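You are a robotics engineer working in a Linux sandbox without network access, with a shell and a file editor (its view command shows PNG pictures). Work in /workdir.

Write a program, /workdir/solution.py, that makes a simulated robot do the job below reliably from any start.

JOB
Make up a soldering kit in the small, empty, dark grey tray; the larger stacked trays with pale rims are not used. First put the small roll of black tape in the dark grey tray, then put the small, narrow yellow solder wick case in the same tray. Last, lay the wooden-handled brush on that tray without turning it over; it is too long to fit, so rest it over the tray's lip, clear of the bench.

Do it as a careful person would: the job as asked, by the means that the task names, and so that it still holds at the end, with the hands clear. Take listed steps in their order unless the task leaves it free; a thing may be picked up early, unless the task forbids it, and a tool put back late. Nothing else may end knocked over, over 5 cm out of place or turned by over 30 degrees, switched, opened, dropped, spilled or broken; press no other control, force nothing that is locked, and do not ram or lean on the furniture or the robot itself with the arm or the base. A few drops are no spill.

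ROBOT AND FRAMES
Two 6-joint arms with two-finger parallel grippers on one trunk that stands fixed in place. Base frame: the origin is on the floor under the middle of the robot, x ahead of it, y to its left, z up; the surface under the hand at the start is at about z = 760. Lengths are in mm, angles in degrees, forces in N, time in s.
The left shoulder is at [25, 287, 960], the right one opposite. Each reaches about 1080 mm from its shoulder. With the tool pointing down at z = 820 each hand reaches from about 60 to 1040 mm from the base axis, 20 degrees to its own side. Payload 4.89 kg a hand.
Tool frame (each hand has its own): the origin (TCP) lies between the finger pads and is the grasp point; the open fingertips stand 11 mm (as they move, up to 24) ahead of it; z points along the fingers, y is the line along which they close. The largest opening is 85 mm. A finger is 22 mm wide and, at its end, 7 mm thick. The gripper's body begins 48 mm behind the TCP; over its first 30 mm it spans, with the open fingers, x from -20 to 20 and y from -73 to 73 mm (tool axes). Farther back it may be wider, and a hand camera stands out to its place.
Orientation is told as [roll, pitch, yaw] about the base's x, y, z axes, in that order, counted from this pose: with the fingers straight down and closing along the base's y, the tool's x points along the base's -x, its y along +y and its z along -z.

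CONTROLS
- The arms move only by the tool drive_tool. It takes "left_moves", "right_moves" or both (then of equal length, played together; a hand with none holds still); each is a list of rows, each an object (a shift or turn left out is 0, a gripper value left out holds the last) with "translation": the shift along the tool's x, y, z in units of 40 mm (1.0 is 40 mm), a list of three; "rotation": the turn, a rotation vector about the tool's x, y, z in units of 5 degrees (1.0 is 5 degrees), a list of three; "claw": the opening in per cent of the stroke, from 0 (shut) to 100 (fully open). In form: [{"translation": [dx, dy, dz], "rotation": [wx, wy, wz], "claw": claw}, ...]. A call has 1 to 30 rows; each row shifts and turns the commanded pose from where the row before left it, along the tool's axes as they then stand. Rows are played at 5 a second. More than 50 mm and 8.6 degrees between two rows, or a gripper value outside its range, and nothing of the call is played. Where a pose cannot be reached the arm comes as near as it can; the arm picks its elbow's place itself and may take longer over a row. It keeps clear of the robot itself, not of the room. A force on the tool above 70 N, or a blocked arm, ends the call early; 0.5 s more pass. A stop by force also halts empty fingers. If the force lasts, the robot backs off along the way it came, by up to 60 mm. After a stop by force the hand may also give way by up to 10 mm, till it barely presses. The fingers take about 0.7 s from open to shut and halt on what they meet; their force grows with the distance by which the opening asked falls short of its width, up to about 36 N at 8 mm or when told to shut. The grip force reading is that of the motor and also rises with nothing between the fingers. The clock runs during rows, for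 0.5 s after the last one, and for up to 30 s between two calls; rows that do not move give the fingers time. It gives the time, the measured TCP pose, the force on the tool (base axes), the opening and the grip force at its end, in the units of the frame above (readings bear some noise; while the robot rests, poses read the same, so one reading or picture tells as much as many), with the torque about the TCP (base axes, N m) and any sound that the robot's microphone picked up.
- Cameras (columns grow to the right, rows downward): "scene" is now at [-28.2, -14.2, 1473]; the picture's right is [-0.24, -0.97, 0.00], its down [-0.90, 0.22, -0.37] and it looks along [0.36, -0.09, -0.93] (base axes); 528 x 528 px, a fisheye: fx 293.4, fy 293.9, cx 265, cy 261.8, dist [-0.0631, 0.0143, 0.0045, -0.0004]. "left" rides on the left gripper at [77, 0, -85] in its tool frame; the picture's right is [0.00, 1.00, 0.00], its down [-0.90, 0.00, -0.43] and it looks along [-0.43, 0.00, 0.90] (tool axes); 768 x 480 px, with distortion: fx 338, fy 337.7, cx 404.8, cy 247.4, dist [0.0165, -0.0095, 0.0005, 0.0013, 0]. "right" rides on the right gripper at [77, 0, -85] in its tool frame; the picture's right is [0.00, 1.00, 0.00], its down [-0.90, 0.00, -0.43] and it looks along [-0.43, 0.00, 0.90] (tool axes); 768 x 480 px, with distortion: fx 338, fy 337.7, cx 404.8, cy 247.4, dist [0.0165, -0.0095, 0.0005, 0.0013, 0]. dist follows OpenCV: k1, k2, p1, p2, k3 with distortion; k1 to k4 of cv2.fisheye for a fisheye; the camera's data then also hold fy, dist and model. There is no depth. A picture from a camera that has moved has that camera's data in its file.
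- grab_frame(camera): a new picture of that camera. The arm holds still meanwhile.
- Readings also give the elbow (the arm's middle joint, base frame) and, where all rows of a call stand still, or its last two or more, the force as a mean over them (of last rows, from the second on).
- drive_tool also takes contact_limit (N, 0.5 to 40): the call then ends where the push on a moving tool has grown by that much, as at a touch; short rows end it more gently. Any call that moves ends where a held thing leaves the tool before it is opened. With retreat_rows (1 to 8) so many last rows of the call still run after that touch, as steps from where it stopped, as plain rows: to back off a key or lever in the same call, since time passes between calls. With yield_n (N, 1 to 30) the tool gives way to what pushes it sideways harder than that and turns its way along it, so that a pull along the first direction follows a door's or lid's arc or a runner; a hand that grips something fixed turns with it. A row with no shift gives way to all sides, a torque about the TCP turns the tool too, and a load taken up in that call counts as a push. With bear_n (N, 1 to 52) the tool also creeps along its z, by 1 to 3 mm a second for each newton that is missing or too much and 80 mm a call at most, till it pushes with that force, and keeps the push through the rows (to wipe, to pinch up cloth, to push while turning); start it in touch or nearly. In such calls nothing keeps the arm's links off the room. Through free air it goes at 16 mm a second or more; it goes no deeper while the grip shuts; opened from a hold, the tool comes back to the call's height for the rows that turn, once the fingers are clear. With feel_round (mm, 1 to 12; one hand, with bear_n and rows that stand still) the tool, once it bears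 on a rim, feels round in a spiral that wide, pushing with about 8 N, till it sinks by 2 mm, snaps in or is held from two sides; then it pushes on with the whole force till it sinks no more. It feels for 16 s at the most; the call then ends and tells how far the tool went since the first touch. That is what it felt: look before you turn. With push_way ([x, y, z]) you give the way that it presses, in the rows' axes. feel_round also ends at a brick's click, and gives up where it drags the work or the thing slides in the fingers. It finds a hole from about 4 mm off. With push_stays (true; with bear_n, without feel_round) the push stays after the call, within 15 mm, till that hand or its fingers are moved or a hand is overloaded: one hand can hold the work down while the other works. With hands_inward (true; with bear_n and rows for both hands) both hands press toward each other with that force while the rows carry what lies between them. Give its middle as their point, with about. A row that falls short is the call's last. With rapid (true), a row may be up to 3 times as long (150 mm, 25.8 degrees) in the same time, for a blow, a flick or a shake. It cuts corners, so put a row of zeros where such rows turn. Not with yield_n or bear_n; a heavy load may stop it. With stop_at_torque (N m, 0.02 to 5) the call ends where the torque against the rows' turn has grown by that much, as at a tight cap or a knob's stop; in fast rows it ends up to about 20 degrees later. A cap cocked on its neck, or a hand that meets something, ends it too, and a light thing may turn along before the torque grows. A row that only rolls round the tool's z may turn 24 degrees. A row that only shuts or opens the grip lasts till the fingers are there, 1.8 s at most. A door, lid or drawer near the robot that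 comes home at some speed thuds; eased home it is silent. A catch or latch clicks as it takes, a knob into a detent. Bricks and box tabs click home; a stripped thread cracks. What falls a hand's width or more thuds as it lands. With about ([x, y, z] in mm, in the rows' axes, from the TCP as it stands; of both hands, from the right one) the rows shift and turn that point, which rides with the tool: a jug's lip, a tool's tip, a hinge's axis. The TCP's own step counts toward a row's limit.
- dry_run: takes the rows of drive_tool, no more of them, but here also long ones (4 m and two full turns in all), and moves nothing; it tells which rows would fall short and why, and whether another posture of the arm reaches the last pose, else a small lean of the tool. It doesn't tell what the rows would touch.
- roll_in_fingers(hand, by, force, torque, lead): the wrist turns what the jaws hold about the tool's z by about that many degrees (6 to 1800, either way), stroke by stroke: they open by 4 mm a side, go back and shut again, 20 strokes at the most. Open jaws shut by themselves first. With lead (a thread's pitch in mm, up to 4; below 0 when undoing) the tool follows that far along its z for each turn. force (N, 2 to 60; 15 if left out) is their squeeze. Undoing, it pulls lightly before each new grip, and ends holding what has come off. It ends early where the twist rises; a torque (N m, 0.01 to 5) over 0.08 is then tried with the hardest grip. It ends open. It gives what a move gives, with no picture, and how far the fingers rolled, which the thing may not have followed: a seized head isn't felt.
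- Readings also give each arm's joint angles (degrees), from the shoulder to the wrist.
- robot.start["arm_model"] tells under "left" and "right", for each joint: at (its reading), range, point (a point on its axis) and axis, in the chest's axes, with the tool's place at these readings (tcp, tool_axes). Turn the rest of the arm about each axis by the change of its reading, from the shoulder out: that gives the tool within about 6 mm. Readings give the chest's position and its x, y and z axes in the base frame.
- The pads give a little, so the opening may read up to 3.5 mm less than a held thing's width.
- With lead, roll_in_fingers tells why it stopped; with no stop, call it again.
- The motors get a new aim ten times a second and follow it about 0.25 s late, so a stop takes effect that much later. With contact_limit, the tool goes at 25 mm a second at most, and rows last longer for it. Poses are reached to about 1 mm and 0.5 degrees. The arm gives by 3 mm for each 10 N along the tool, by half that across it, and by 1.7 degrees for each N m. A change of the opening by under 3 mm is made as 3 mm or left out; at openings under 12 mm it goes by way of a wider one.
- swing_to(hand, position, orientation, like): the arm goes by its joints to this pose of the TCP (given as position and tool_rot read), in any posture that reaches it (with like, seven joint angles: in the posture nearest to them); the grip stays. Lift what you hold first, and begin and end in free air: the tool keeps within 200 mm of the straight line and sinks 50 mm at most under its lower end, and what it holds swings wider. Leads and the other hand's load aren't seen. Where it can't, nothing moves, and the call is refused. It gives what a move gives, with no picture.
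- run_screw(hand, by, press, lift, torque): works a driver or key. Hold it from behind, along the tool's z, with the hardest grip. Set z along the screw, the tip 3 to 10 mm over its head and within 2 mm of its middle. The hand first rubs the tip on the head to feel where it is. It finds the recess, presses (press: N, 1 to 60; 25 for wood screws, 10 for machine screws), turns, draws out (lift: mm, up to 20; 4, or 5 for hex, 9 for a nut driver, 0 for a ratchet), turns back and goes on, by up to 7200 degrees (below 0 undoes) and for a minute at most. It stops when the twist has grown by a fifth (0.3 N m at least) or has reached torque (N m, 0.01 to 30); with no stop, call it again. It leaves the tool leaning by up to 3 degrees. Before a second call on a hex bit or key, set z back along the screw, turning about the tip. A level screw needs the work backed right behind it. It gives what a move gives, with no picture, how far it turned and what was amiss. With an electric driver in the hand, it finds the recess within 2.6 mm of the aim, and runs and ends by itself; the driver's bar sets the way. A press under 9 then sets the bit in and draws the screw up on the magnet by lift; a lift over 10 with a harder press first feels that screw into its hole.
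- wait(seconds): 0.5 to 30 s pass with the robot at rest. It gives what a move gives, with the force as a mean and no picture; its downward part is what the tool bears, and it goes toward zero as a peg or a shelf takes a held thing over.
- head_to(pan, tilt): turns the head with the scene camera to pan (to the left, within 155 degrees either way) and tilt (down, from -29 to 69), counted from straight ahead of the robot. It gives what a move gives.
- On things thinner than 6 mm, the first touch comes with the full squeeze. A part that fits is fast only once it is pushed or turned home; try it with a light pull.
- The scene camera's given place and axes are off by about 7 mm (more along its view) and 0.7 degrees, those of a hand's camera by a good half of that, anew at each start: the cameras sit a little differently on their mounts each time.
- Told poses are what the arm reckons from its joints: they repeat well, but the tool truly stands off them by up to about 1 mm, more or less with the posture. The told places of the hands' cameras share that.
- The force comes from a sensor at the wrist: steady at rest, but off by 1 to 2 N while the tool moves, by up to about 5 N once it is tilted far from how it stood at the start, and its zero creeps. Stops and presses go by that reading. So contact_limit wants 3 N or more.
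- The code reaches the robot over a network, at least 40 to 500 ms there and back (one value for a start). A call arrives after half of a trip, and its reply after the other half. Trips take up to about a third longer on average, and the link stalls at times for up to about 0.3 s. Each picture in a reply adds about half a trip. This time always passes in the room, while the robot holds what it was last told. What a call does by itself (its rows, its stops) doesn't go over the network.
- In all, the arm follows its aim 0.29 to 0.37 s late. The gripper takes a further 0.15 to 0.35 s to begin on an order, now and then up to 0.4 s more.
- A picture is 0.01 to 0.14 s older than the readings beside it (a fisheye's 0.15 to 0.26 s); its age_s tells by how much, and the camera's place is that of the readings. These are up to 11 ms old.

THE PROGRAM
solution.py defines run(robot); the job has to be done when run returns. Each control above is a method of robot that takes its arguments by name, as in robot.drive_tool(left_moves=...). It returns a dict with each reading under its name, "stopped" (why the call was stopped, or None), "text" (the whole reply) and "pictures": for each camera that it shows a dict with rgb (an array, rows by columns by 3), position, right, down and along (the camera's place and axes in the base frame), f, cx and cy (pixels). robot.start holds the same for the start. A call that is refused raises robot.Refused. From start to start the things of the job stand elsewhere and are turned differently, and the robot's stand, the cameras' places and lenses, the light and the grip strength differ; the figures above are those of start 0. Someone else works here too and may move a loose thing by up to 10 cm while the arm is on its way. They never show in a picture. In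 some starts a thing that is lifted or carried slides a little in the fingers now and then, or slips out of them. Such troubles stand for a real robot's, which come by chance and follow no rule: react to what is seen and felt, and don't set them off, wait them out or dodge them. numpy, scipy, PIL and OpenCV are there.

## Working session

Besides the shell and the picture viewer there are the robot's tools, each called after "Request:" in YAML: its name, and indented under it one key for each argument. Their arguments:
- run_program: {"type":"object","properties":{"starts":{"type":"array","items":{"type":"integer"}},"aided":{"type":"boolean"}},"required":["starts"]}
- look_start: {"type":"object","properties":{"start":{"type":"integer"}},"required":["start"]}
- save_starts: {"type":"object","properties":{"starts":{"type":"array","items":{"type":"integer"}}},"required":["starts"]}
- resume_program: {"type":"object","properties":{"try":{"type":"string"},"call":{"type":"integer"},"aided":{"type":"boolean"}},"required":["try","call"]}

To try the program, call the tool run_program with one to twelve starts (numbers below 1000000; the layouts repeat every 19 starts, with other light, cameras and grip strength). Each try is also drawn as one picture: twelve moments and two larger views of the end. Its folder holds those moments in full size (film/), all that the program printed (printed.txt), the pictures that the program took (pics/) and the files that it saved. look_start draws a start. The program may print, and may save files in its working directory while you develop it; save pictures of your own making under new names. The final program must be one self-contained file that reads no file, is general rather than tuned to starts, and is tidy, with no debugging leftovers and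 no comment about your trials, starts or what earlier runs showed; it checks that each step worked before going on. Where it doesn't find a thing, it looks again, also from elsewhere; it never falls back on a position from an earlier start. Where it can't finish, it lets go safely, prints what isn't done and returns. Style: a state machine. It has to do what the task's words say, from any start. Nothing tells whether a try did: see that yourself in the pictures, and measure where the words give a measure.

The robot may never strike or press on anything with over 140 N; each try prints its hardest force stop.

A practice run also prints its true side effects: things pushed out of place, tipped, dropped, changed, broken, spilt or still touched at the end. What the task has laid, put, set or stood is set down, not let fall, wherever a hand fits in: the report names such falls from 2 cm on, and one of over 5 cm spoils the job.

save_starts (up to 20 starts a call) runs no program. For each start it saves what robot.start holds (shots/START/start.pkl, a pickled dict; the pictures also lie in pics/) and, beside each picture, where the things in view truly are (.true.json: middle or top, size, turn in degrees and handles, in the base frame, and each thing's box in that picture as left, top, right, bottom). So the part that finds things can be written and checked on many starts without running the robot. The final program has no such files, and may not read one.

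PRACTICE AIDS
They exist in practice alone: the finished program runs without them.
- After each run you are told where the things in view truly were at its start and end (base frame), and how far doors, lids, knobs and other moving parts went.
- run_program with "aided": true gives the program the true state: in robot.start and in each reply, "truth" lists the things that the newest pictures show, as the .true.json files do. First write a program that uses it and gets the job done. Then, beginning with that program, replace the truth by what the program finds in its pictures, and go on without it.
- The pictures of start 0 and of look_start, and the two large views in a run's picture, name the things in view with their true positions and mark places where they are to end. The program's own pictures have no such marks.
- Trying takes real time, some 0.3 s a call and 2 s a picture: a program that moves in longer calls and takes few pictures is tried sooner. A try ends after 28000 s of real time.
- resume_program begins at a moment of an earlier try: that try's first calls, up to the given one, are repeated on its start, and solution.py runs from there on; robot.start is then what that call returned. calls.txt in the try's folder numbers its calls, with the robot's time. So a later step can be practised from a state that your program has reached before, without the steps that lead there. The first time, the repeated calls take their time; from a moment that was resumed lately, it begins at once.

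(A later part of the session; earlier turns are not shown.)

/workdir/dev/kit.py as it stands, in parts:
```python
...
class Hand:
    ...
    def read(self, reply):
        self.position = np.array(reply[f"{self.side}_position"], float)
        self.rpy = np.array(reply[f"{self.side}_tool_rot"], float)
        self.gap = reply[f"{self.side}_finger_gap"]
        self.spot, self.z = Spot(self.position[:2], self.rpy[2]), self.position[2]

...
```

```bash
cd /workdir && cp dev/kit.py solution.py && python - <<'E'
import ast,re
src=open('solution.py').read(); tree=ast.parse(src)
names=[n.name for n in ast.walk(tree) if isinstance(n,(ast.FunctionDef,ast.ClassDef))]
names+=[t.id for n in tree.body if isinstance(n,ast.Assign) for t in n.targets if isinstance(t,ast.Name)]
names+=[a.asname or a.name for n in tree.body if isinstance(n,(ast.Import,ast.ImportFrom)) for a in n.names]
print('used once only:',[n for n in names if len(re.findall(r'\b'+n+r'\b',src))<2])
print('suspicious:',re.findall(r'open\(|truth|pickle|debug|TODO|start \d',src), 'max line',max(map(len,src.splitlines())))
E
```

```text
used once only: ['survey', 'inspect', 'locate', 'tip_over', 'grip', 'carry', 'set_down', 'put_back', 'finish']
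suspicious: [] max line 117
```

Request:
run_program:
  starts: [1001,2022,3043,4064,5085,6106,7127,8148,9169,10190,11211,12232]

```text
start 1001: the program ran to its end; ended at 181 s after 88 calls; force stops 0; side effects: none; picture: runs/013_start1001/film.png
truly, at the start (base frame, mm): insulating tape roll middle [445.0, -289.0, 768.0], turned 54.0 degrees; salvage tray top [474.0, -8.0, 764.0], turned -39.0 degrees; solder wick case middle [467.0, -420.0, 764.0], turned -5.0 degrees; dusting brush middle [409.0, 251.0, 766.0], turned -68.0 degrees; salvage tray middle [474.0, -8.0, 768.0], turned -39.0 degrees; flux carton middle [676.0, 185.0, 782.0], turned 82.0 degrees; glue carton middle [685.0, 293.0, 781.0], turned 85.0 degrees; gel pen middle [807.0, 201.0, 815.0], turned 84.0 degrees; ballpoint pen middle [819.0, 207.0, 827.0], turned 89.0 degrees; pen cup middle [801.0, 214.0, 790.0], turned 90.0 degrees; red test lead middle [834.0, 316.0, 821.0]; multimeter dial middle [715.0, 475.0, 926.0], turned to 0.0 degrees (shut 0.0, open 180.0); multimeter middle [711.0, 476.0, 908.0], turned 89.0 degrees; rosin lid middle [663.0, -122.0, 803.0], turned 90.0 degrees; black test lead middle [792.0, 389.0, 832.0]; soldering tip cleaner middle [759.0, 400.0, 788.0], turned 72.0 degrees
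truly, at the end (base frame, mm): insulating tape roll middle [443.0, -8.0, 772.0], turned 138.0 degrees; salvage tray top [474.0, -8.0, 764.0], turned -39.0 degrees; solder wick case middle [486.0, -38.0, 768.0], turned -39.0 degrees; dusting brush middle [484.0, 8.0, 781.0], turned 141.0 degrees; salvage tray middle [474.0, -8.0, 768.0], turned -39.0 degrees; video cord middle [400.0, -717.0, 850.0]; mini computer middle [510.0, -632.0, 779.0], turned 90.0 degrees; monitor middle [485.0, -840.0, 974.0], turned 90.0 degrees
truly, parts that move: multimeter dial turns from 0 (shut) to 180 (open) degrees: 0 at the start, 0 to 0 on the way, 0 at the end
the solder wick case slipped out of the fingers; looking again
the tape: in place
the solder wick case: in place
the brush: in place

start 2022: the program ran to its end; ended at 234 s after 116 calls; force stops 0; side effects: none; picture: runs/013_start2022/film.png
truly, at the start (base frame, mm): insulating tape roll middle [556.0, -188.0, 768.0], turned 121.0 degrees; salvage tray top [416.0, -80.0, 764.0], turned 101.0 degrees; solder wick case middle [633.0, -62.0, 764.0], turned -17.0 degrees; dusting brush middle [518.0, 275.0, 766.0], turned 49.0 degrees; salvage tray middle [416.0, -80.0, 768.0], turned 101.0 degrees; flux carton middle [676.0, 185.0, 782.0], turned 82.0 degrees; glue carton middle [685.0, 293.0, 781.0], turned 85.0 degrees; gel pen middle [807.0, 201.0, 815.0], turned 84.0 degrees; ballpoint pen middle [819.0, 207.0, 827.0], turned 89.0 degrees; pen cup middle [801.0, 214.0, 790.0], turned 90.0 degrees; multimeter dial middle [715.0, 475.0, 926.0], turned to 0.0 degrees (shut 0.0, open 180.0); multimeter middle [711.0, 476.0, 908.0], turned 89.0 degrees; red test lead middle [834.0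, 316.0, 821.0]; black test lead middle [792.0, 389.0, 832.0]; soldering tip cleaner middle [759.0, 400.0, 788.0], turned 72.0 degrees; parts cabinet middle [713.0, 506.0, 827.0], turned 89.0 degrees
truly, at the end (base frame, mm): insulating tape roll middle [393.0, -58.0, 772.0], turned 159.0 degrees; salvage tray top [416.0, -80.0, 764.0], turned 101.0 degrees; solder wick case middle [406.0, -111.0, 768.0], turned -80.0 degrees; dusting brush middle [436.0, -76.0, 781.0], turned -79.0 degrees; salvage tray middle [416.0, -80.0, 768.0], turned 101.0 degrees; video cord middle [400.0, -717.0, 850.0]; mini computer middle [510.0, -632.0, 779.0], turned 90.0 degrees; monitor middle [485.0, -840.0, 974.0], turned 90.0 degrees
truly, parts that move: multimeter dial turns from 0 (shut) to 180 (open) degrees: 0 at the start, 0 to 0 on the way, 0 at the end; parts box lid turns from 0 (shut) to 175 (open) degrees: -0 at the start, -0 to -0 on the way, -0 at the end
the solder wick case is not seen where it was; looking again
the brush slipped out of the fingers; looking again
the brush slipped out of the fingers; looking again
the tape: in place
the solder wick case: in place
the brush: in place

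start 3043: the program ran to its end; ended at 185 s after 90 calls; force stops 0; side effects: none; picture: runs/013_start3043/film.png
truly, at the start (base frame, mm): insulating tape roll middle [461.0, -475.0, 768.0], turned -64.0 degrees; salvage tray top [528.0, -91.0, 764.0], turned 65.0 degrees; solder wick case middle [460.0, -315.0, 764.0], turned -114.0 degrees; dusting brush middle [458.0, 85.0, 766.0], turned 143.0 degrees; salvage tray middle [528.0, -91.0, 768.0], turned 65.0 degrees; rosin lid middle [663.0, -122.0, 803.0], turned 90.0 degrees; rosin pot middle [663.0, -122.0, 779.0], turned 90.0 degrees; mini computer middle [510.0, -632.0, 779.0], turned 90.0 degrees; flux carton middle [676.0, 185.0, 782.0], turned 82.0 degrees; coin buzzer middle [678.0, -137.0, 762.0], turned 90.0 degrees; video cord middle [400.0, -717.0, 850.0]; gel pen middle [807.0, 201.0, 815.0], turned 84.0 degrees; ballpoint pen middle [819.0, 207.0, 827.0], turned 89.0 degrees; foam-lined tray middle [730.0, -498.0, 766.0], turned 97.0 degrees; pen cup middle [801.0, 214.0, 790.0], turned 90.0 degrees; marker cap middle [945.0, 5.0, 879.0], turned 90.0 degrees
truly, at the end (base frame, mm): insulating tape roll middle [521.0, -61.0, 772.0], turned -43.0 degrees; salvage tray top [528.0, -91.0, 764.0], turned 65.0 degrees; solder wick case middle [501.0, -110.0, 768.0], turned 64.0 degrees; dusting brush middle [543.0, -103.0, 781.0], turned -116.0 degrees; salvage tray middle [528.0, -91.0, 768.0], turned 65.0 degrees; video cord middle [400.0, -717.0, 850.0]; mini computer middle [510.0, -632.0, 779.0], turned 90.0 degrees; monitor middle [485.0, -840.0, 974.0], turned 90.0 degrees
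truly, parts that move: multimeter dial turns from 0 (shut) to 180 (open) degrees: 0 at the start, 0 to 0 on the way, 0 at the end
the solder wick case is not seen where it was; looking again
the tape: in place
the solder wick case: in place
the brush: in place

start 4064: the program ran to its end; ended at 179 s after 86 calls; force stops 0; side effects: none; picture: runs/013_start4064/film.png
truly, at the start (base frame, mm): insulating tape roll middle [520.0, -221.0, 768.0], turned -85.0 degrees; salvage tray top [518.0, -81.0, 764.0], turned 173.0 degrees; solder wick case middle [366.0, -258.0, 764.0], turned -110.0 degrees; dusting brush middle [438.0, 165.0, 766.0], turned 28.0 degrees; salvage tray middle [518.0, -81.0, 768.0], turned 173.0 degrees; flux carton middle [626.0, 135.0, 782.0], turned 82.0 degrees; gel pen middle [757.0, 151.0, 815.0], turned 84.0 degrees; glue carton middle [635.0, 243.0, 781.0], turned 85.0 degrees; ballpoint pen middle [769.0, 157.0, 827.0], turned 89.0 degrees; rosin lid middle [613.0, -172.0, 803.0], turned 90.0 degrees; foam-lined tray middle [703.0, -546.0, 778.0], turned 94.0 degrees; pen cup middle [751.0, 164.0, 790.0], turned 90.0 degrees; foam-lined tray middle [680.0, -548.0, 766.0], turned 97.0 degrees; rosin pot middle [613.0, -172.0, 779.0], turned 90.0 degrees; coin buzzer middle [628.0, -187.0, 762.0], turned 90.0 degrees; red test lead middle [784.0, 266.0, 821.0]
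truly, at the end (base frame, mm): insulating tape roll middle [491.0, -96.0, 772.0], turned -161.0 degrees; salvage tray top [518.0, -81.0, 764.0], turned 173.0 degrees; solder wick case middle [543.0, -100.0, 768.0], turned -7.0 degrees; dusting brush middle [520.0, -62.0, 781.0], turned -7.0 degrees; salvage tray middle [518.0, -81.0, 768.0], turned 173.0 degrees; video cord middle [350.0, -767.0, 850.0]; mini computer middle [460.0, -682.0, 779.0], turned 90.0 degrees; multimeter dial middle [665.0, 426.0, 926.0], turned to 0.0 degrees (shut 0.0, open 180.0); multimeter middle [661.0, 426.0, 908.0], turned 89.0 degrees; monitor middle [435.0, -890.0, 974.0], turned 90.0 degrees
truly, parts that move: multimeter dial turns from 0 (shut) to 180 (open) degrees: 0 at the start, 0 to 0 on the way, 0 at the end
the solder wick case is not seen where it was; looking again
the tape: in place
the solder wick case: in place
the brush: in place

start 5085: the program ran to its end; ended at 161 s after 75 calls; force stops 0; side effects: none; picture: runs/013_start5085/film.png
truly, at the start (base frame, mm): insulating tape roll middle [507.0, -356.0, 768.0], turned -140.0 degrees; salvage tray top [585.0, -127.0, 764.0], turned 168.0 degrees; solder wick case middle [495.0, -268.0, 764.0], turned 88.0 degrees; dusting brush middle [507.0, 164.0, 766.0], turned 38.0 degrees; salvage tray middle [585.0, -127.0, 768.0], turned 168.0 degrees; flux carton middle [726.0, 185.0, 782.0], turned 82.0 degrees; rosin lid middle [713.0, -122.0, 803.0], turned 90.0 degrees; rosin pot middle [713.0, -122.0, 779.0], turned 90.0 degrees; coin buzzer middle [728.0, -137.0, 762.0], turned 90.0 degrees; gel pen middle [857.0, 201.0, 815.0], turned 84.0 degrees; glue carton middle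 [735.0, 293.0, 781.0], turned 85.0 degrees; ballpoint pen middle [869.0, 207.0, 827.0], turned 89.0 degrees; pen cup middle [851.0, 214.0, 790.0], turned 90.0 degrees; mini computer middle [560.0, -632.0, 779.0], turned 90.0 degrees; foam-lined tray middle [780.0, -498.0, 766.0], turned 97.0 degrees; foam-lined tray middle [803.0, -496.0, 778.0], turned 94.0 degrees
truly, at the end (base frame, mm): insulating tape roll middle [557.0, -141.0, 772.0], turned 152.0 degrees; salvage tray top [585.0, -127.0, 764.0], turned 168.0 degrees; solder wick case middle [611.0, -148.0, 768.0], turned 168.0 degrees; dusting brush middle [589.0, -109.0, 781.0], turned -12.0 degrees; salvage tray middle [585.0, -127.0, 768.0], turned 168.0 degrees; video cord middle [450.0, -717.0, 850.0]; monitor middle [535.0, -840.0, 974.0], turned 90.0 degrees
truly, parts that move: multimeter dial turns from 0 (shut) to 180 (open) degrees: 0 at the start, 0 to 0 on the way, 0 at the end
the tape: in place
the solder wick case: in place
the brush: in place

start 6106: the program ran to its end; ended at 195 s after 93 calls; force stops 0; side effects: none; picture: runs/013_start6106/film.png
truly, at the start (base frame, mm): insulating tape roll middle [495.0, -497.0, 768.0], turned -32.0 degrees; salvage tray top [546.0, -289.0, 764.0], turned 140.0 degrees; solder wick case middle [612.0, -112.0, 764.0], turned 87.0 degrees; dusting brush middle [576.0, 380.0, 766.0], turned 115.0 degrees; salvage tray middle [546.0, -289.0, 768.0], turned 140.0 degrees; flux carton middle [676.0, 135.0, 782.0], turned 82.0 degrees; gel pen middle [807.0, 151.0, 815.0], turned 84.0 degrees; ballpoint pen middle [819.0, 157.0, 827.0], turned 89.0 degrees; rosin lid middle [663.0, -172.0, 803.0], turned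 90.0 degrees; pen cup middle [801.0, 164.0, 790.0], turned 90.0 degrees; rosin pot middle [663.0, -172.0, 779.0], turned 90.0 degrees; glue carton middle [685.0, 243.0, 781.0], turned 85.0 degrees; mini computer middle [510.0, -682.0, 779.0], turned 90.0 degrees; coin buzzer middle [678.0, -187.0, 762.0], turned 90.0 degrees; foam-lined tray middle [730.0, -548.0, 766.0], turned 97.0 degrees; foam-lined tray middle [753.0, -546.0, 778.0], turned 94.0 degrees
truly, at the end (base frame, mm): insulating tape roll middle [511.0, -292.0, 778.0], turned 51.0 degrees; salvage tray top [546.0, -289.0, 764.0], turned 140.0 degrees; solder wick case middle [559.0, -318.0, 768.0], turned 141.0 degrees; dusting brush middle [557.0, -274.0, 781.0], turned -39.0 degrees; salvage tray middle [546.0, -289.0, 768.0], turned 140.0 degrees; video cord middle [400.0, -767.0, 850.0]; mini computer middle [510.0, -682.0, 779.0], turned 90.0 degrees
truly, parts that move: multimeter dial turns from 0 (shut) to 180 (open) degrees: 0 at the start, 0 to 0 on the way, 0 at the end; parts box lid turns from 0 (shut) to 175 (open) degrees: -0 at the start, -0 to -0 on the way, -0 at the end
the solder wick case is not seen where it was; looking again
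the tape: in place
the solder wick case: in place
the brush: in place

start 7127: the program ran to its end; ended at 172 s after 75 calls; force stops 0; side effects: none; picture: runs/013_start7127/film.png
truly, at the start (base frame, mm): insulating tape roll middle [397.0, -403.0, 768.0], turned 64.0 degrees; salvage tray top [430.0, -30.0, 764.0], turned -174.0 degrees; solder wick case middle [514.0, -250.0, 764.0], turned 19.0 degrees; dusting brush middle [465.0, 204.0, 766.0], turned 49.0 degrees; salvage tray middle [430.0, -30.0, 768.0], turned -174.0 degrees; flux carton middle [626.0, 235.0, 782.0], turned 82.0 degrees; mini computer middle [460.0, -582.0, 779.0], turned 90.0 degrees; glue carton middle [635.0, 343.0, 781.0], turned 85.0 degrees; gel pen middle [757.0, 251.0, 815.0], turned 84.0 degrees; ballpoint pen middle [769.0, 257.0, 827.0], turned 89.0 degrees; pen cup middle [751.0, 264.0, 790.0], turned 90.0 degrees; rosin lid middle [613.0, -72.0, 803.0], turned 90.0 degrees; foam-lined tray middle [680.0, -448.0, 766.0], turned 97.0 degrees; rosin pot middle [613.0, -72.0, 779.0], turned 90.0 degrees; foam-lined tray middle [703.0, -446.0, 778.0], turned 94.0 degrees; video cord middle [350.0, -667.0, 850.0]
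truly, at the end (base frame, mm): insulating tape roll middle [453.0, -8.0, 772.0], turned 24.0 degrees; salvage tray top [430.0, -30.0, 764.0], turned -174.0 degrees; solder wick case middle [401.0, -17.0, 768.0], turned 3.0 degrees; dusting brush middle [431.0, -48.0, 781.0], turned 5.0 degrees; salvage tray middle [430.0, -30.0, 768.0], turned -174.0 degrees; video cord middle [350.0, -667.0, 850.0]; monitor middle [435.0, -790.0, 974.0], turned 90.0 degrees; mini computer middle [460.0, -582.0, 779.0], turned 90.0 degrees; multimeter dial middle [665.0, 526.0, 926.0], turned to 0.0 degrees (shut 0.0, open 180.0); multimeter middle [661.0, 526.0, 908.0], turned 89.0 degrees
truly, parts that move: multimeter dial turns from 0 (shut) to 180 (open) degrees: 0 at the start, 0 to 0 on the way, 0 at the end; parts box lid turns from 0 (shut) to 175 (open) degrees: -0 at the start, -0 to -0 on the way, -0 at the end
the tape: in place
the solder wick case: in place
the brush: in place

start 8148: the program ran to its end; ended at 160 s after 75 calls; force stops 0; side effects: none; picture: runs/013_start8148/film.png
truly, at the start (base frame, mm): insulating tape roll middle [586.0, -379.0, 768.0], turned 160.0 degrees; salvage tray top [445.0, 111.0, 764.0], turned -155.0 degrees; solder wick case middle [410.0, -277.0, 764.0], turned 139.0 degrees; dusting brush middle [393.0, 447.0, 766.0], turned 98.0 degrees; salvage tray middle [445.0, 111.0, 768.0], turned -155.0 degrees; multimeter dial middle [715.0, 526.0, 926.0], turned to 0.0 degrees (shut 0.0, open 180.0); multimeter middle [711.0, 526.0, 908.0], turned 89.0 degrees; rosin lid middle [663.0, -72.0, 803.0], turned 90.0 degrees; black test lead middle [792.0, 440.0, 832.0]; glue carton middle [685.0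, 343.0, 781.0], turned 85.0 degrees; parts cabinet middle [713.0, 556.0, 827.0], turned 89.0 degrees; rosin pot middle [663.0, -72.0, 779.0], turned 90.0 degrees; red test lead middle [834.0, 366.0, 821.0]; soldering tip cleaner middle [759.0, 450.0, 788.0], turned 72.0 degrees; coin buzzer middle [678.0, -87.0, 762.0], turned 90.0 degrees; ballpoint pen middle [819.0, 257.0, 827.0], turned 89.0 degrees
truly, at the end (base frame, mm): insulating tape roll middle [460.0, 139.0, 772.0], turned 128.0 degrees; salvage tray top [445.0, 111.0, 764.0], turned -155.0 degrees; solder wick case middle [414.0, 115.0, 768.0], turned -155.0 degrees; dusting brush middle [452.0, 94.0, 781.0], turned 25.0 degrees; salvage tray middle [445.0, 111.0, 768.0], turned -155.0 degrees; video cord middle [400.0, -667.0, 850.0]; monitor middle [485.0, -790.0, 974.0], turned 90.0 degrees; mini computer middle [510.0, -582.0, 779.0], turned 90.0 degrees
truly, parts that move: multimeter dial turns from 0 (shut) to 180 (open) degrees: 0 at the start, 0 to 0 on the way, 0 at the end; parts box lid turns from 0 (shut) to 175 (open) degrees: -0 at the start, -0 to -0 on the way, -0 at the end
the tape: in place
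the solder wick case: in place
the brush: in place

start 9169: the program ran to its end; ended at 150 s after 74 calls; force stops 0; side effects: none; picture: runs/013_start9169/film.png
truly, at the start (base frame, mm): insulating tape roll middle [605.0, -237.0, 768.0], turned 112.0 degrees; salvage tray top [485.0, -172.0, 764.0], turned 39.0 degrees; solder wick case middle [618.0, -143.0, 764.0], turned 98.0 degrees; dusting brush middle [397.0, 112.0, 766.0], turned -96.0 degrees; salvage tray middle [485.0, -172.0, 768.0], turned 39.0 degrees; foam-lined tray middle [753.0, -546.0, 778.0], turned 94.0 degrees; flux carton middle [676.0, 135.0, 782.0], turned 82.0 degrees; foam-lined tray middle [730.0, -548.0, 766.0], turned 97.0 degrees; rosin lid middle [663.0, -172.0, 803.0], turned 90.0 degrees; rosin pot middle [663.0, -172.0, 779.0], turned 90.0 degrees; gel pen middle [807.0, 151.0, 815.0], turned 84.0 degrees; ballpoint pen middle [819.0, 157.0, 827.0], turned 89.0 degrees; glue carton middle [685.0, 243.0, 781.0], turned 85.0 degrees; mouse cord middle [891.0, -552.0, 762.0]; coin buzzer middle [678.0, -187.0, 762.0], turned 90.0 degrees; pen cup middle [801.0, 164.0, 790.0], turned 90.0 degrees
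truly, at the end (base frame, mm): insulating tape roll middle [492.0, -141.0, 772.0], turned 83.0 degrees; salvage tray top [485.0, -172.0, 764.0], turned 39.0 degrees; solder wick case middle [454.0, -176.0, 768.0], turned -140.0 degrees; dusting brush middle [494.0, -190.0, 781.0], turned -141.0 degrees; salvage tray middle [485.0, -172.0, 768.0], turned 39.0 degrees; video cord middle [400.0, -767.0, 850.0]; mini computer middle [510.0, -682.0, 779.0], turned 90.0 degrees
truly, parts that move: multimeter dial turns from 0 (shut) to 180 (open) degrees: 0 at the start, 0 to 0 on the way, 0 at the end; parts box lid turns from 0 (shut) to 175 (open) degrees: -0 at the start, -0 to -0 on the way, -0 at the end
the tape: in place
the solder wick case: in place
the brush: in place

start 10190: the program ran to its end; ended at 155 s after 74 calls; force stops 0; side effects: none; picture: runs/013_start10190/film.png
truly, at the start (base frame, mm): insulating tape roll middle [525.0, -298.0, 768.0], turned -112.0 degrees; salvage tray top [450.0, -123.0, 764.0], turned -154.0 degrees; solder wick case middle [556.0, -194.0, 764.0], turned -87.0 degrees; dusting brush middle [513.0, 44.0, 766.0], turned 55.0 degrees; salvage tray middle [450.0, -123.0, 768.0], turned -154.0 degrees; flux carton middle [626.0, 185.0, 782.0], turned 82.0 degrees; gel pen middle [757.0, 201.0, 815.0], turned 84.0 degrees; ballpoint pen middle [769.0, 207.0, 827.0], turned 89.0 degrees; pen cup middle [751.0, 214.0, 790.0], turned 90.0 degrees; foam-lined tray middle [680.0, -498.0, 766.0], turned 97.0 degrees; glue carton middle [635.0, 293.0, 781.0], turned 85.0 degrees; foam-lined tray middle [703.0, -496.0, 778.0], turned 94.0 degrees; mini computer middle [460.0, -632.0, 779.0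], turned 90.0 degrees; rosin lid middle [613.0, -122.0, 803.0], turned 90.0 degrees; rosin pot middle [613.0, -122.0, 779.0], turned 90.0 degrees; red test lead middle [784.0, 316.0, 821.0]
truly, at the end (base frame, mm): insulating tape roll middle [464.0, -95.0, 772.0], turned -146.0 degrees; salvage tray top [450.0, -123.0, 764.0], turned -154.0 degrees; solder wick case middle [417.0, -121.0, 768.0], turned 27.0 degrees; dusting brush middle [456.0, -140.0, 781.0], turned 27.0 degrees; salvage tray middle [450.0, -123.0, 768.0], turned -154.0 degrees; video cord middle [350.0, -717.0, 850.0]; mini computer middle [460.0, -632.0, 779.0], turned 90.0 degrees; monitor middle [435.0, -840.0, 974.0], turned 90.0 degrees; multimeter dial middle [665.0, 475.0, 926.0], turned to 0.0 degrees (shut 0.0, open 180.0); multimeter middle [661.0, 476.0, 908.0], turned 89.0 degrees
truly, parts that move: multimeter dial turns from 0 (shut) to 180 (open) degrees: 0 at the start, 0 to 0 on the way, 0 at the end; parts box lid turns from 0 (shut) to 175 (open) degrees: -0 at the start, -0 to -0 on the way, -0 at the end
the tape: in place
the solder wick case: in place
the brush: in place

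start 11211: the program ran to its end; ended at 156 s after 75 calls; force stops 0; side effects: none; picture: runs/013_start11211/film.png
truly, at the start (base frame, mm): insulating tape roll middle [417.0, -286.0, 768.0], turned -167.0 degrees; salvage tray top [395.0, -18.0, 764.0], turned -6.0 degrees; solder wick case middle [374.0, -162.0, 764.0], turned 111.0 degrees; dusting brush middle [461.0, 189.0, 766.0], turned -152.0 degrees; salvage tray middle [395.0, -18.0, 768.0], turned -6.0 degrees; flux carton middle [626.0, 235.0, 782.0], turned 82.0 degrees; gel pen middle [757.0, 251.0, 815.0], turned 84.0 degrees; ballpoint pen middle [769.0, 257.0, 827.0], turned 89.0 degrees; pen cup middle [751.0, 264.0, 790.0], turned 90.0 degrees; glue carton middle [635.0, 343.0, 781.0], turned 85.0 degrees; rosin lid middle [613.0, -72.0, 803.0], turned 90.0 degrees; mini computer middle [460.0, -582.0, 779.0], turned 90.0 degrees; foam-lined tray middle [680.0, -448.0, 766.0], turned 97.0 degrees; marker cap middle [895.0, 55.0, 879.0], turned 90.0 degrees; foam-lined tray middle [703.0, -446.0, 778.0], turned 94.0 degrees; rosin pot middle [613.0, -72.0, 779.0], turned 90.0 degrees
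truly, at the end (base frame, mm): insulating tape roll middle [368.0, -34.0, 772.0], turned 132.0 degrees; salvage tray top [395.0, -18.0, 764.0], turned -6.0 degrees; solder wick case middle [423.0, -37.0, 768.0], turned 174.0 degrees; dusting brush middle [395.0, 1.0, 781.0], turned 175.0 degrees; salvage tray middle [395.0, -18.0, 768.0], turned -6.0 degrees; video cord middle [350.0, -667.0, 850.0]; monitor middle [435.0, -790.0, 974.0], turned 90.0 degrees; mini computer middle [460.0, -582.0, 779.0], turned 90.0 degrees; multimeter dial middle [665.0, 525.0, 926.0], turned to 0.0 degrees (shut 0.0, open 180.0); multimeter middle [661.0, 526.0, 908.0], turned 89.0 degrees
truly, parts that move: multimeter dial turns from 0 (shut) to 180 (open) degrees: 0 at the start, 0 to 0 on the way, 0 at the end
the tape: in place
the solder wick case: in place
the brush: in place

start 12232: the program ran to its end; ended at 150 s after 75 calls; force stops 0; side effects: none; picture: runs/013_start12232/film.png
truly, at the start (base frame, mm): insulating tape roll middle [446.0, -308.0, 768.0], turned -69.0 degrees; salvage tray top [525.0, -10.0, 764.0], turned 160.0 degrees; solder wick case middle [517.0, -183.0, 764.0], turned -55.0 degrees; dusting brush middle [555.0, 416.0, 766.0], turned -174.0 degrees; salvage tray middle [525.0, -10.0, 768.0], turned 160.0 degrees; flux carton middle [726.0, 235.0, 782.0], turned 82.0 degrees; glue carton middle [735.0, 343.0, 781.0], turned 85.0 degrees; multimeter middle [761.0, 526.0, 908.0], turned 89.0 degrees; gel pen middle [857.0, 251.0, 815.0], turned 84.0 degrees; ballpoint pen middle [869.0, 257.0, 827.0], turned 89.0 degrees; black test lead middle [842.0, 439.0, 832.0]; pen cup middle [851.0, 264.0, 790.0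], turned 90.0 degrees; parts cabinet middle [763.0, 556.0, 827.0], turned 89.0 degrees; soldering tip cleaner middle [809.0, 450.0, 788.0], turned 72.0 degrees; red test lead middle [884.0, 366.0, 821.0]; rosin lid middle [713.0, -72.0, 803.0], turned 90.0 degrees
truly, at the end (base frame, mm): insulating tape roll middle [495.0, -20.0, 772.0], turned 6.0 degrees; salvage tray top [525.0, -10.0, 764.0], turned 160.0 degrees; solder wick case middle [546.0, -35.0, 768.0], turned -20.0 degrees; dusting brush middle [528.0, 9.0, 781.0], turned 160.0 degrees; salvage tray middle [525.0, -10.0, 768.0], turned 160.0 degrees; video cord middle [450.0, -667.0, 850.0]; monitor middle [535.0, -790.0, 974.0], turned 90.0 degrees; mini computer middle [560.0, -582.0, 779.0], turned 90.0 degrees
the tape: in place
the solder wick case: in place
the brush: in place
```

```bash
cd /workdir; cmp solution.py dev/kit.py && echo same; ls runs/013_start6106 runs/013_start6106/pics; cat runs/013_start6106/printed.txt; cat runs/013_start6106/calls.txt | cut -c1-200
```

```text
same
runs/013_start6106:
calls.txt
film
film.png
pics
printed.txt
solution.py

runs/013_start6106/pics:
000_left.json
000_left.png
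000_right.json
000_right.png
000_scene.json
000_scene.png
002_left.json
002_left.png
005_right.json
005_right.png
009_right.json
009_right.png
012_right.json
012_right.png
017_right.json
017_right.png
026_right.json
026_right.png
031_right.json
031_right.png
034_right.json
034_right.png
039_right.json
039_right.png
046_right.json
046_right.png
048_right.json
048_right.png
054_right.json
054_right.png
058_right.json
058_right.png
060_right.json
060_right.png
065_right.json
065_right.png
075_right.json
075_right.png
080_right.json
080_right.png
086_right.json
086_right.png
090_left.json
090_left.png
095_left.json
095_left.png
105_left.json
105_left.png
110_left.json
110_left.png
115_left.json
115_left.png
the solder wick case is not seen where it was; looking again
the tape: in place
the solder wick case: in place
the brush: in place
1 4.8 s drive_tool
2 5.0 s grab_frame
3 7.7 s drive_tool
4 7.9 s grab_frame
5 17.4 s drive_tool
6 19.6 s drive_tool
7 19.8 s grab_frame
8 23.0 s drive_tool
9 23.1 s grab_frame
10 25.3 s drive_tool
11 32.1 s drive_tool
12 33.3 s drive_tool
13 33.5 s grab_frame
14 35.0 s drive_tool
15 36.6 s drive_tool
16 39.8 s drive_tool
17 42.0 s drive_tool
18 43.6 s drive_tool
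19 47.2 s drive_tool
20 47.4 s grab_frame
21 49.0 s drive_tool
22 50.8 s drive_tool
23 52.5 s drive_tool
24 52.7 s grab_frame
25 54.4 s drive_tool
26 55.8 s drive_tool
27 56.0 s grab_frame
28 57.6 s drive_tool
29 59.4 s drive_tool
30 62.3 s drive_tool
31 62.5 s grab_frame
32 64.6 s drive_tool
33 66.2 s drive_tool
34 68.0 s drive_tool
35 71.2 s drive_tool
36 71.4 s grab_frame
37 75.5 s drive_tool
38 75.7 s grab_frame
39 78.2 s drive_tool
40 85.0 s drive_tool
41 86.4 s drive_tool
42 86.6 s grab_frame
43 88.7 s drive_tool
44 90.7 s drive_tool
45 90.9 s grab_frame
46 93.1 s drive_tool
47 93.3 s grab_frame
48 95.6 s drive_tool
49 102.4 s drive_tool
50 103.8 s drive_tool
51 104.0 s grab_frame
52 105.5 s drive_tool
53 107.1 s drive_tool
54 109.1 s drive_tool
55 110.7 s drive_tool
56 112.3 s drive_tool
57 113.9 s drive_tool
58 117.1 s drive_tool
59 117.3 s grab_frame
60 118.8 s drive_tool
61 121.8 s drive_tool
62 126.2 s drive_tool
63 126.3 s grab_frame
64 127.9 s drive_tool
65 129.5 s drive_tool
66 131.3 s drive_tool
67 133.5 s drive_tool
68 133.7 s grab_frame
69 137.9 s drive_tool
70 142.1 s drive_tool
71 142.3 s grab_frame
72 145.2 s drive_tool
73 152.0 s drive_tool
74 153.2 s drive_tool
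75 153.4 s grab_frame
76 154.8 s drive_tool
77 156.4 s drive_tool
78 158.8 s drive_tool
79 160.3 s drive_tool
80 161.9 s drive_tool
81 163.6 s drive_tool
82 170.2 s drive_tool
83 170.3 s grab_frame
84 172.2 s drive_tool
85 174.8 s drive_tool
86 179.7 s drive_tool
87 179.9 s grab_frame
88 182.0 s drive_tool
89 183.6 s drive_tool
90 185.3 s drive_tool
91 187.6 s drive_tool
92 187.7 s grab_frame
93 194.7 s drive_tool
```

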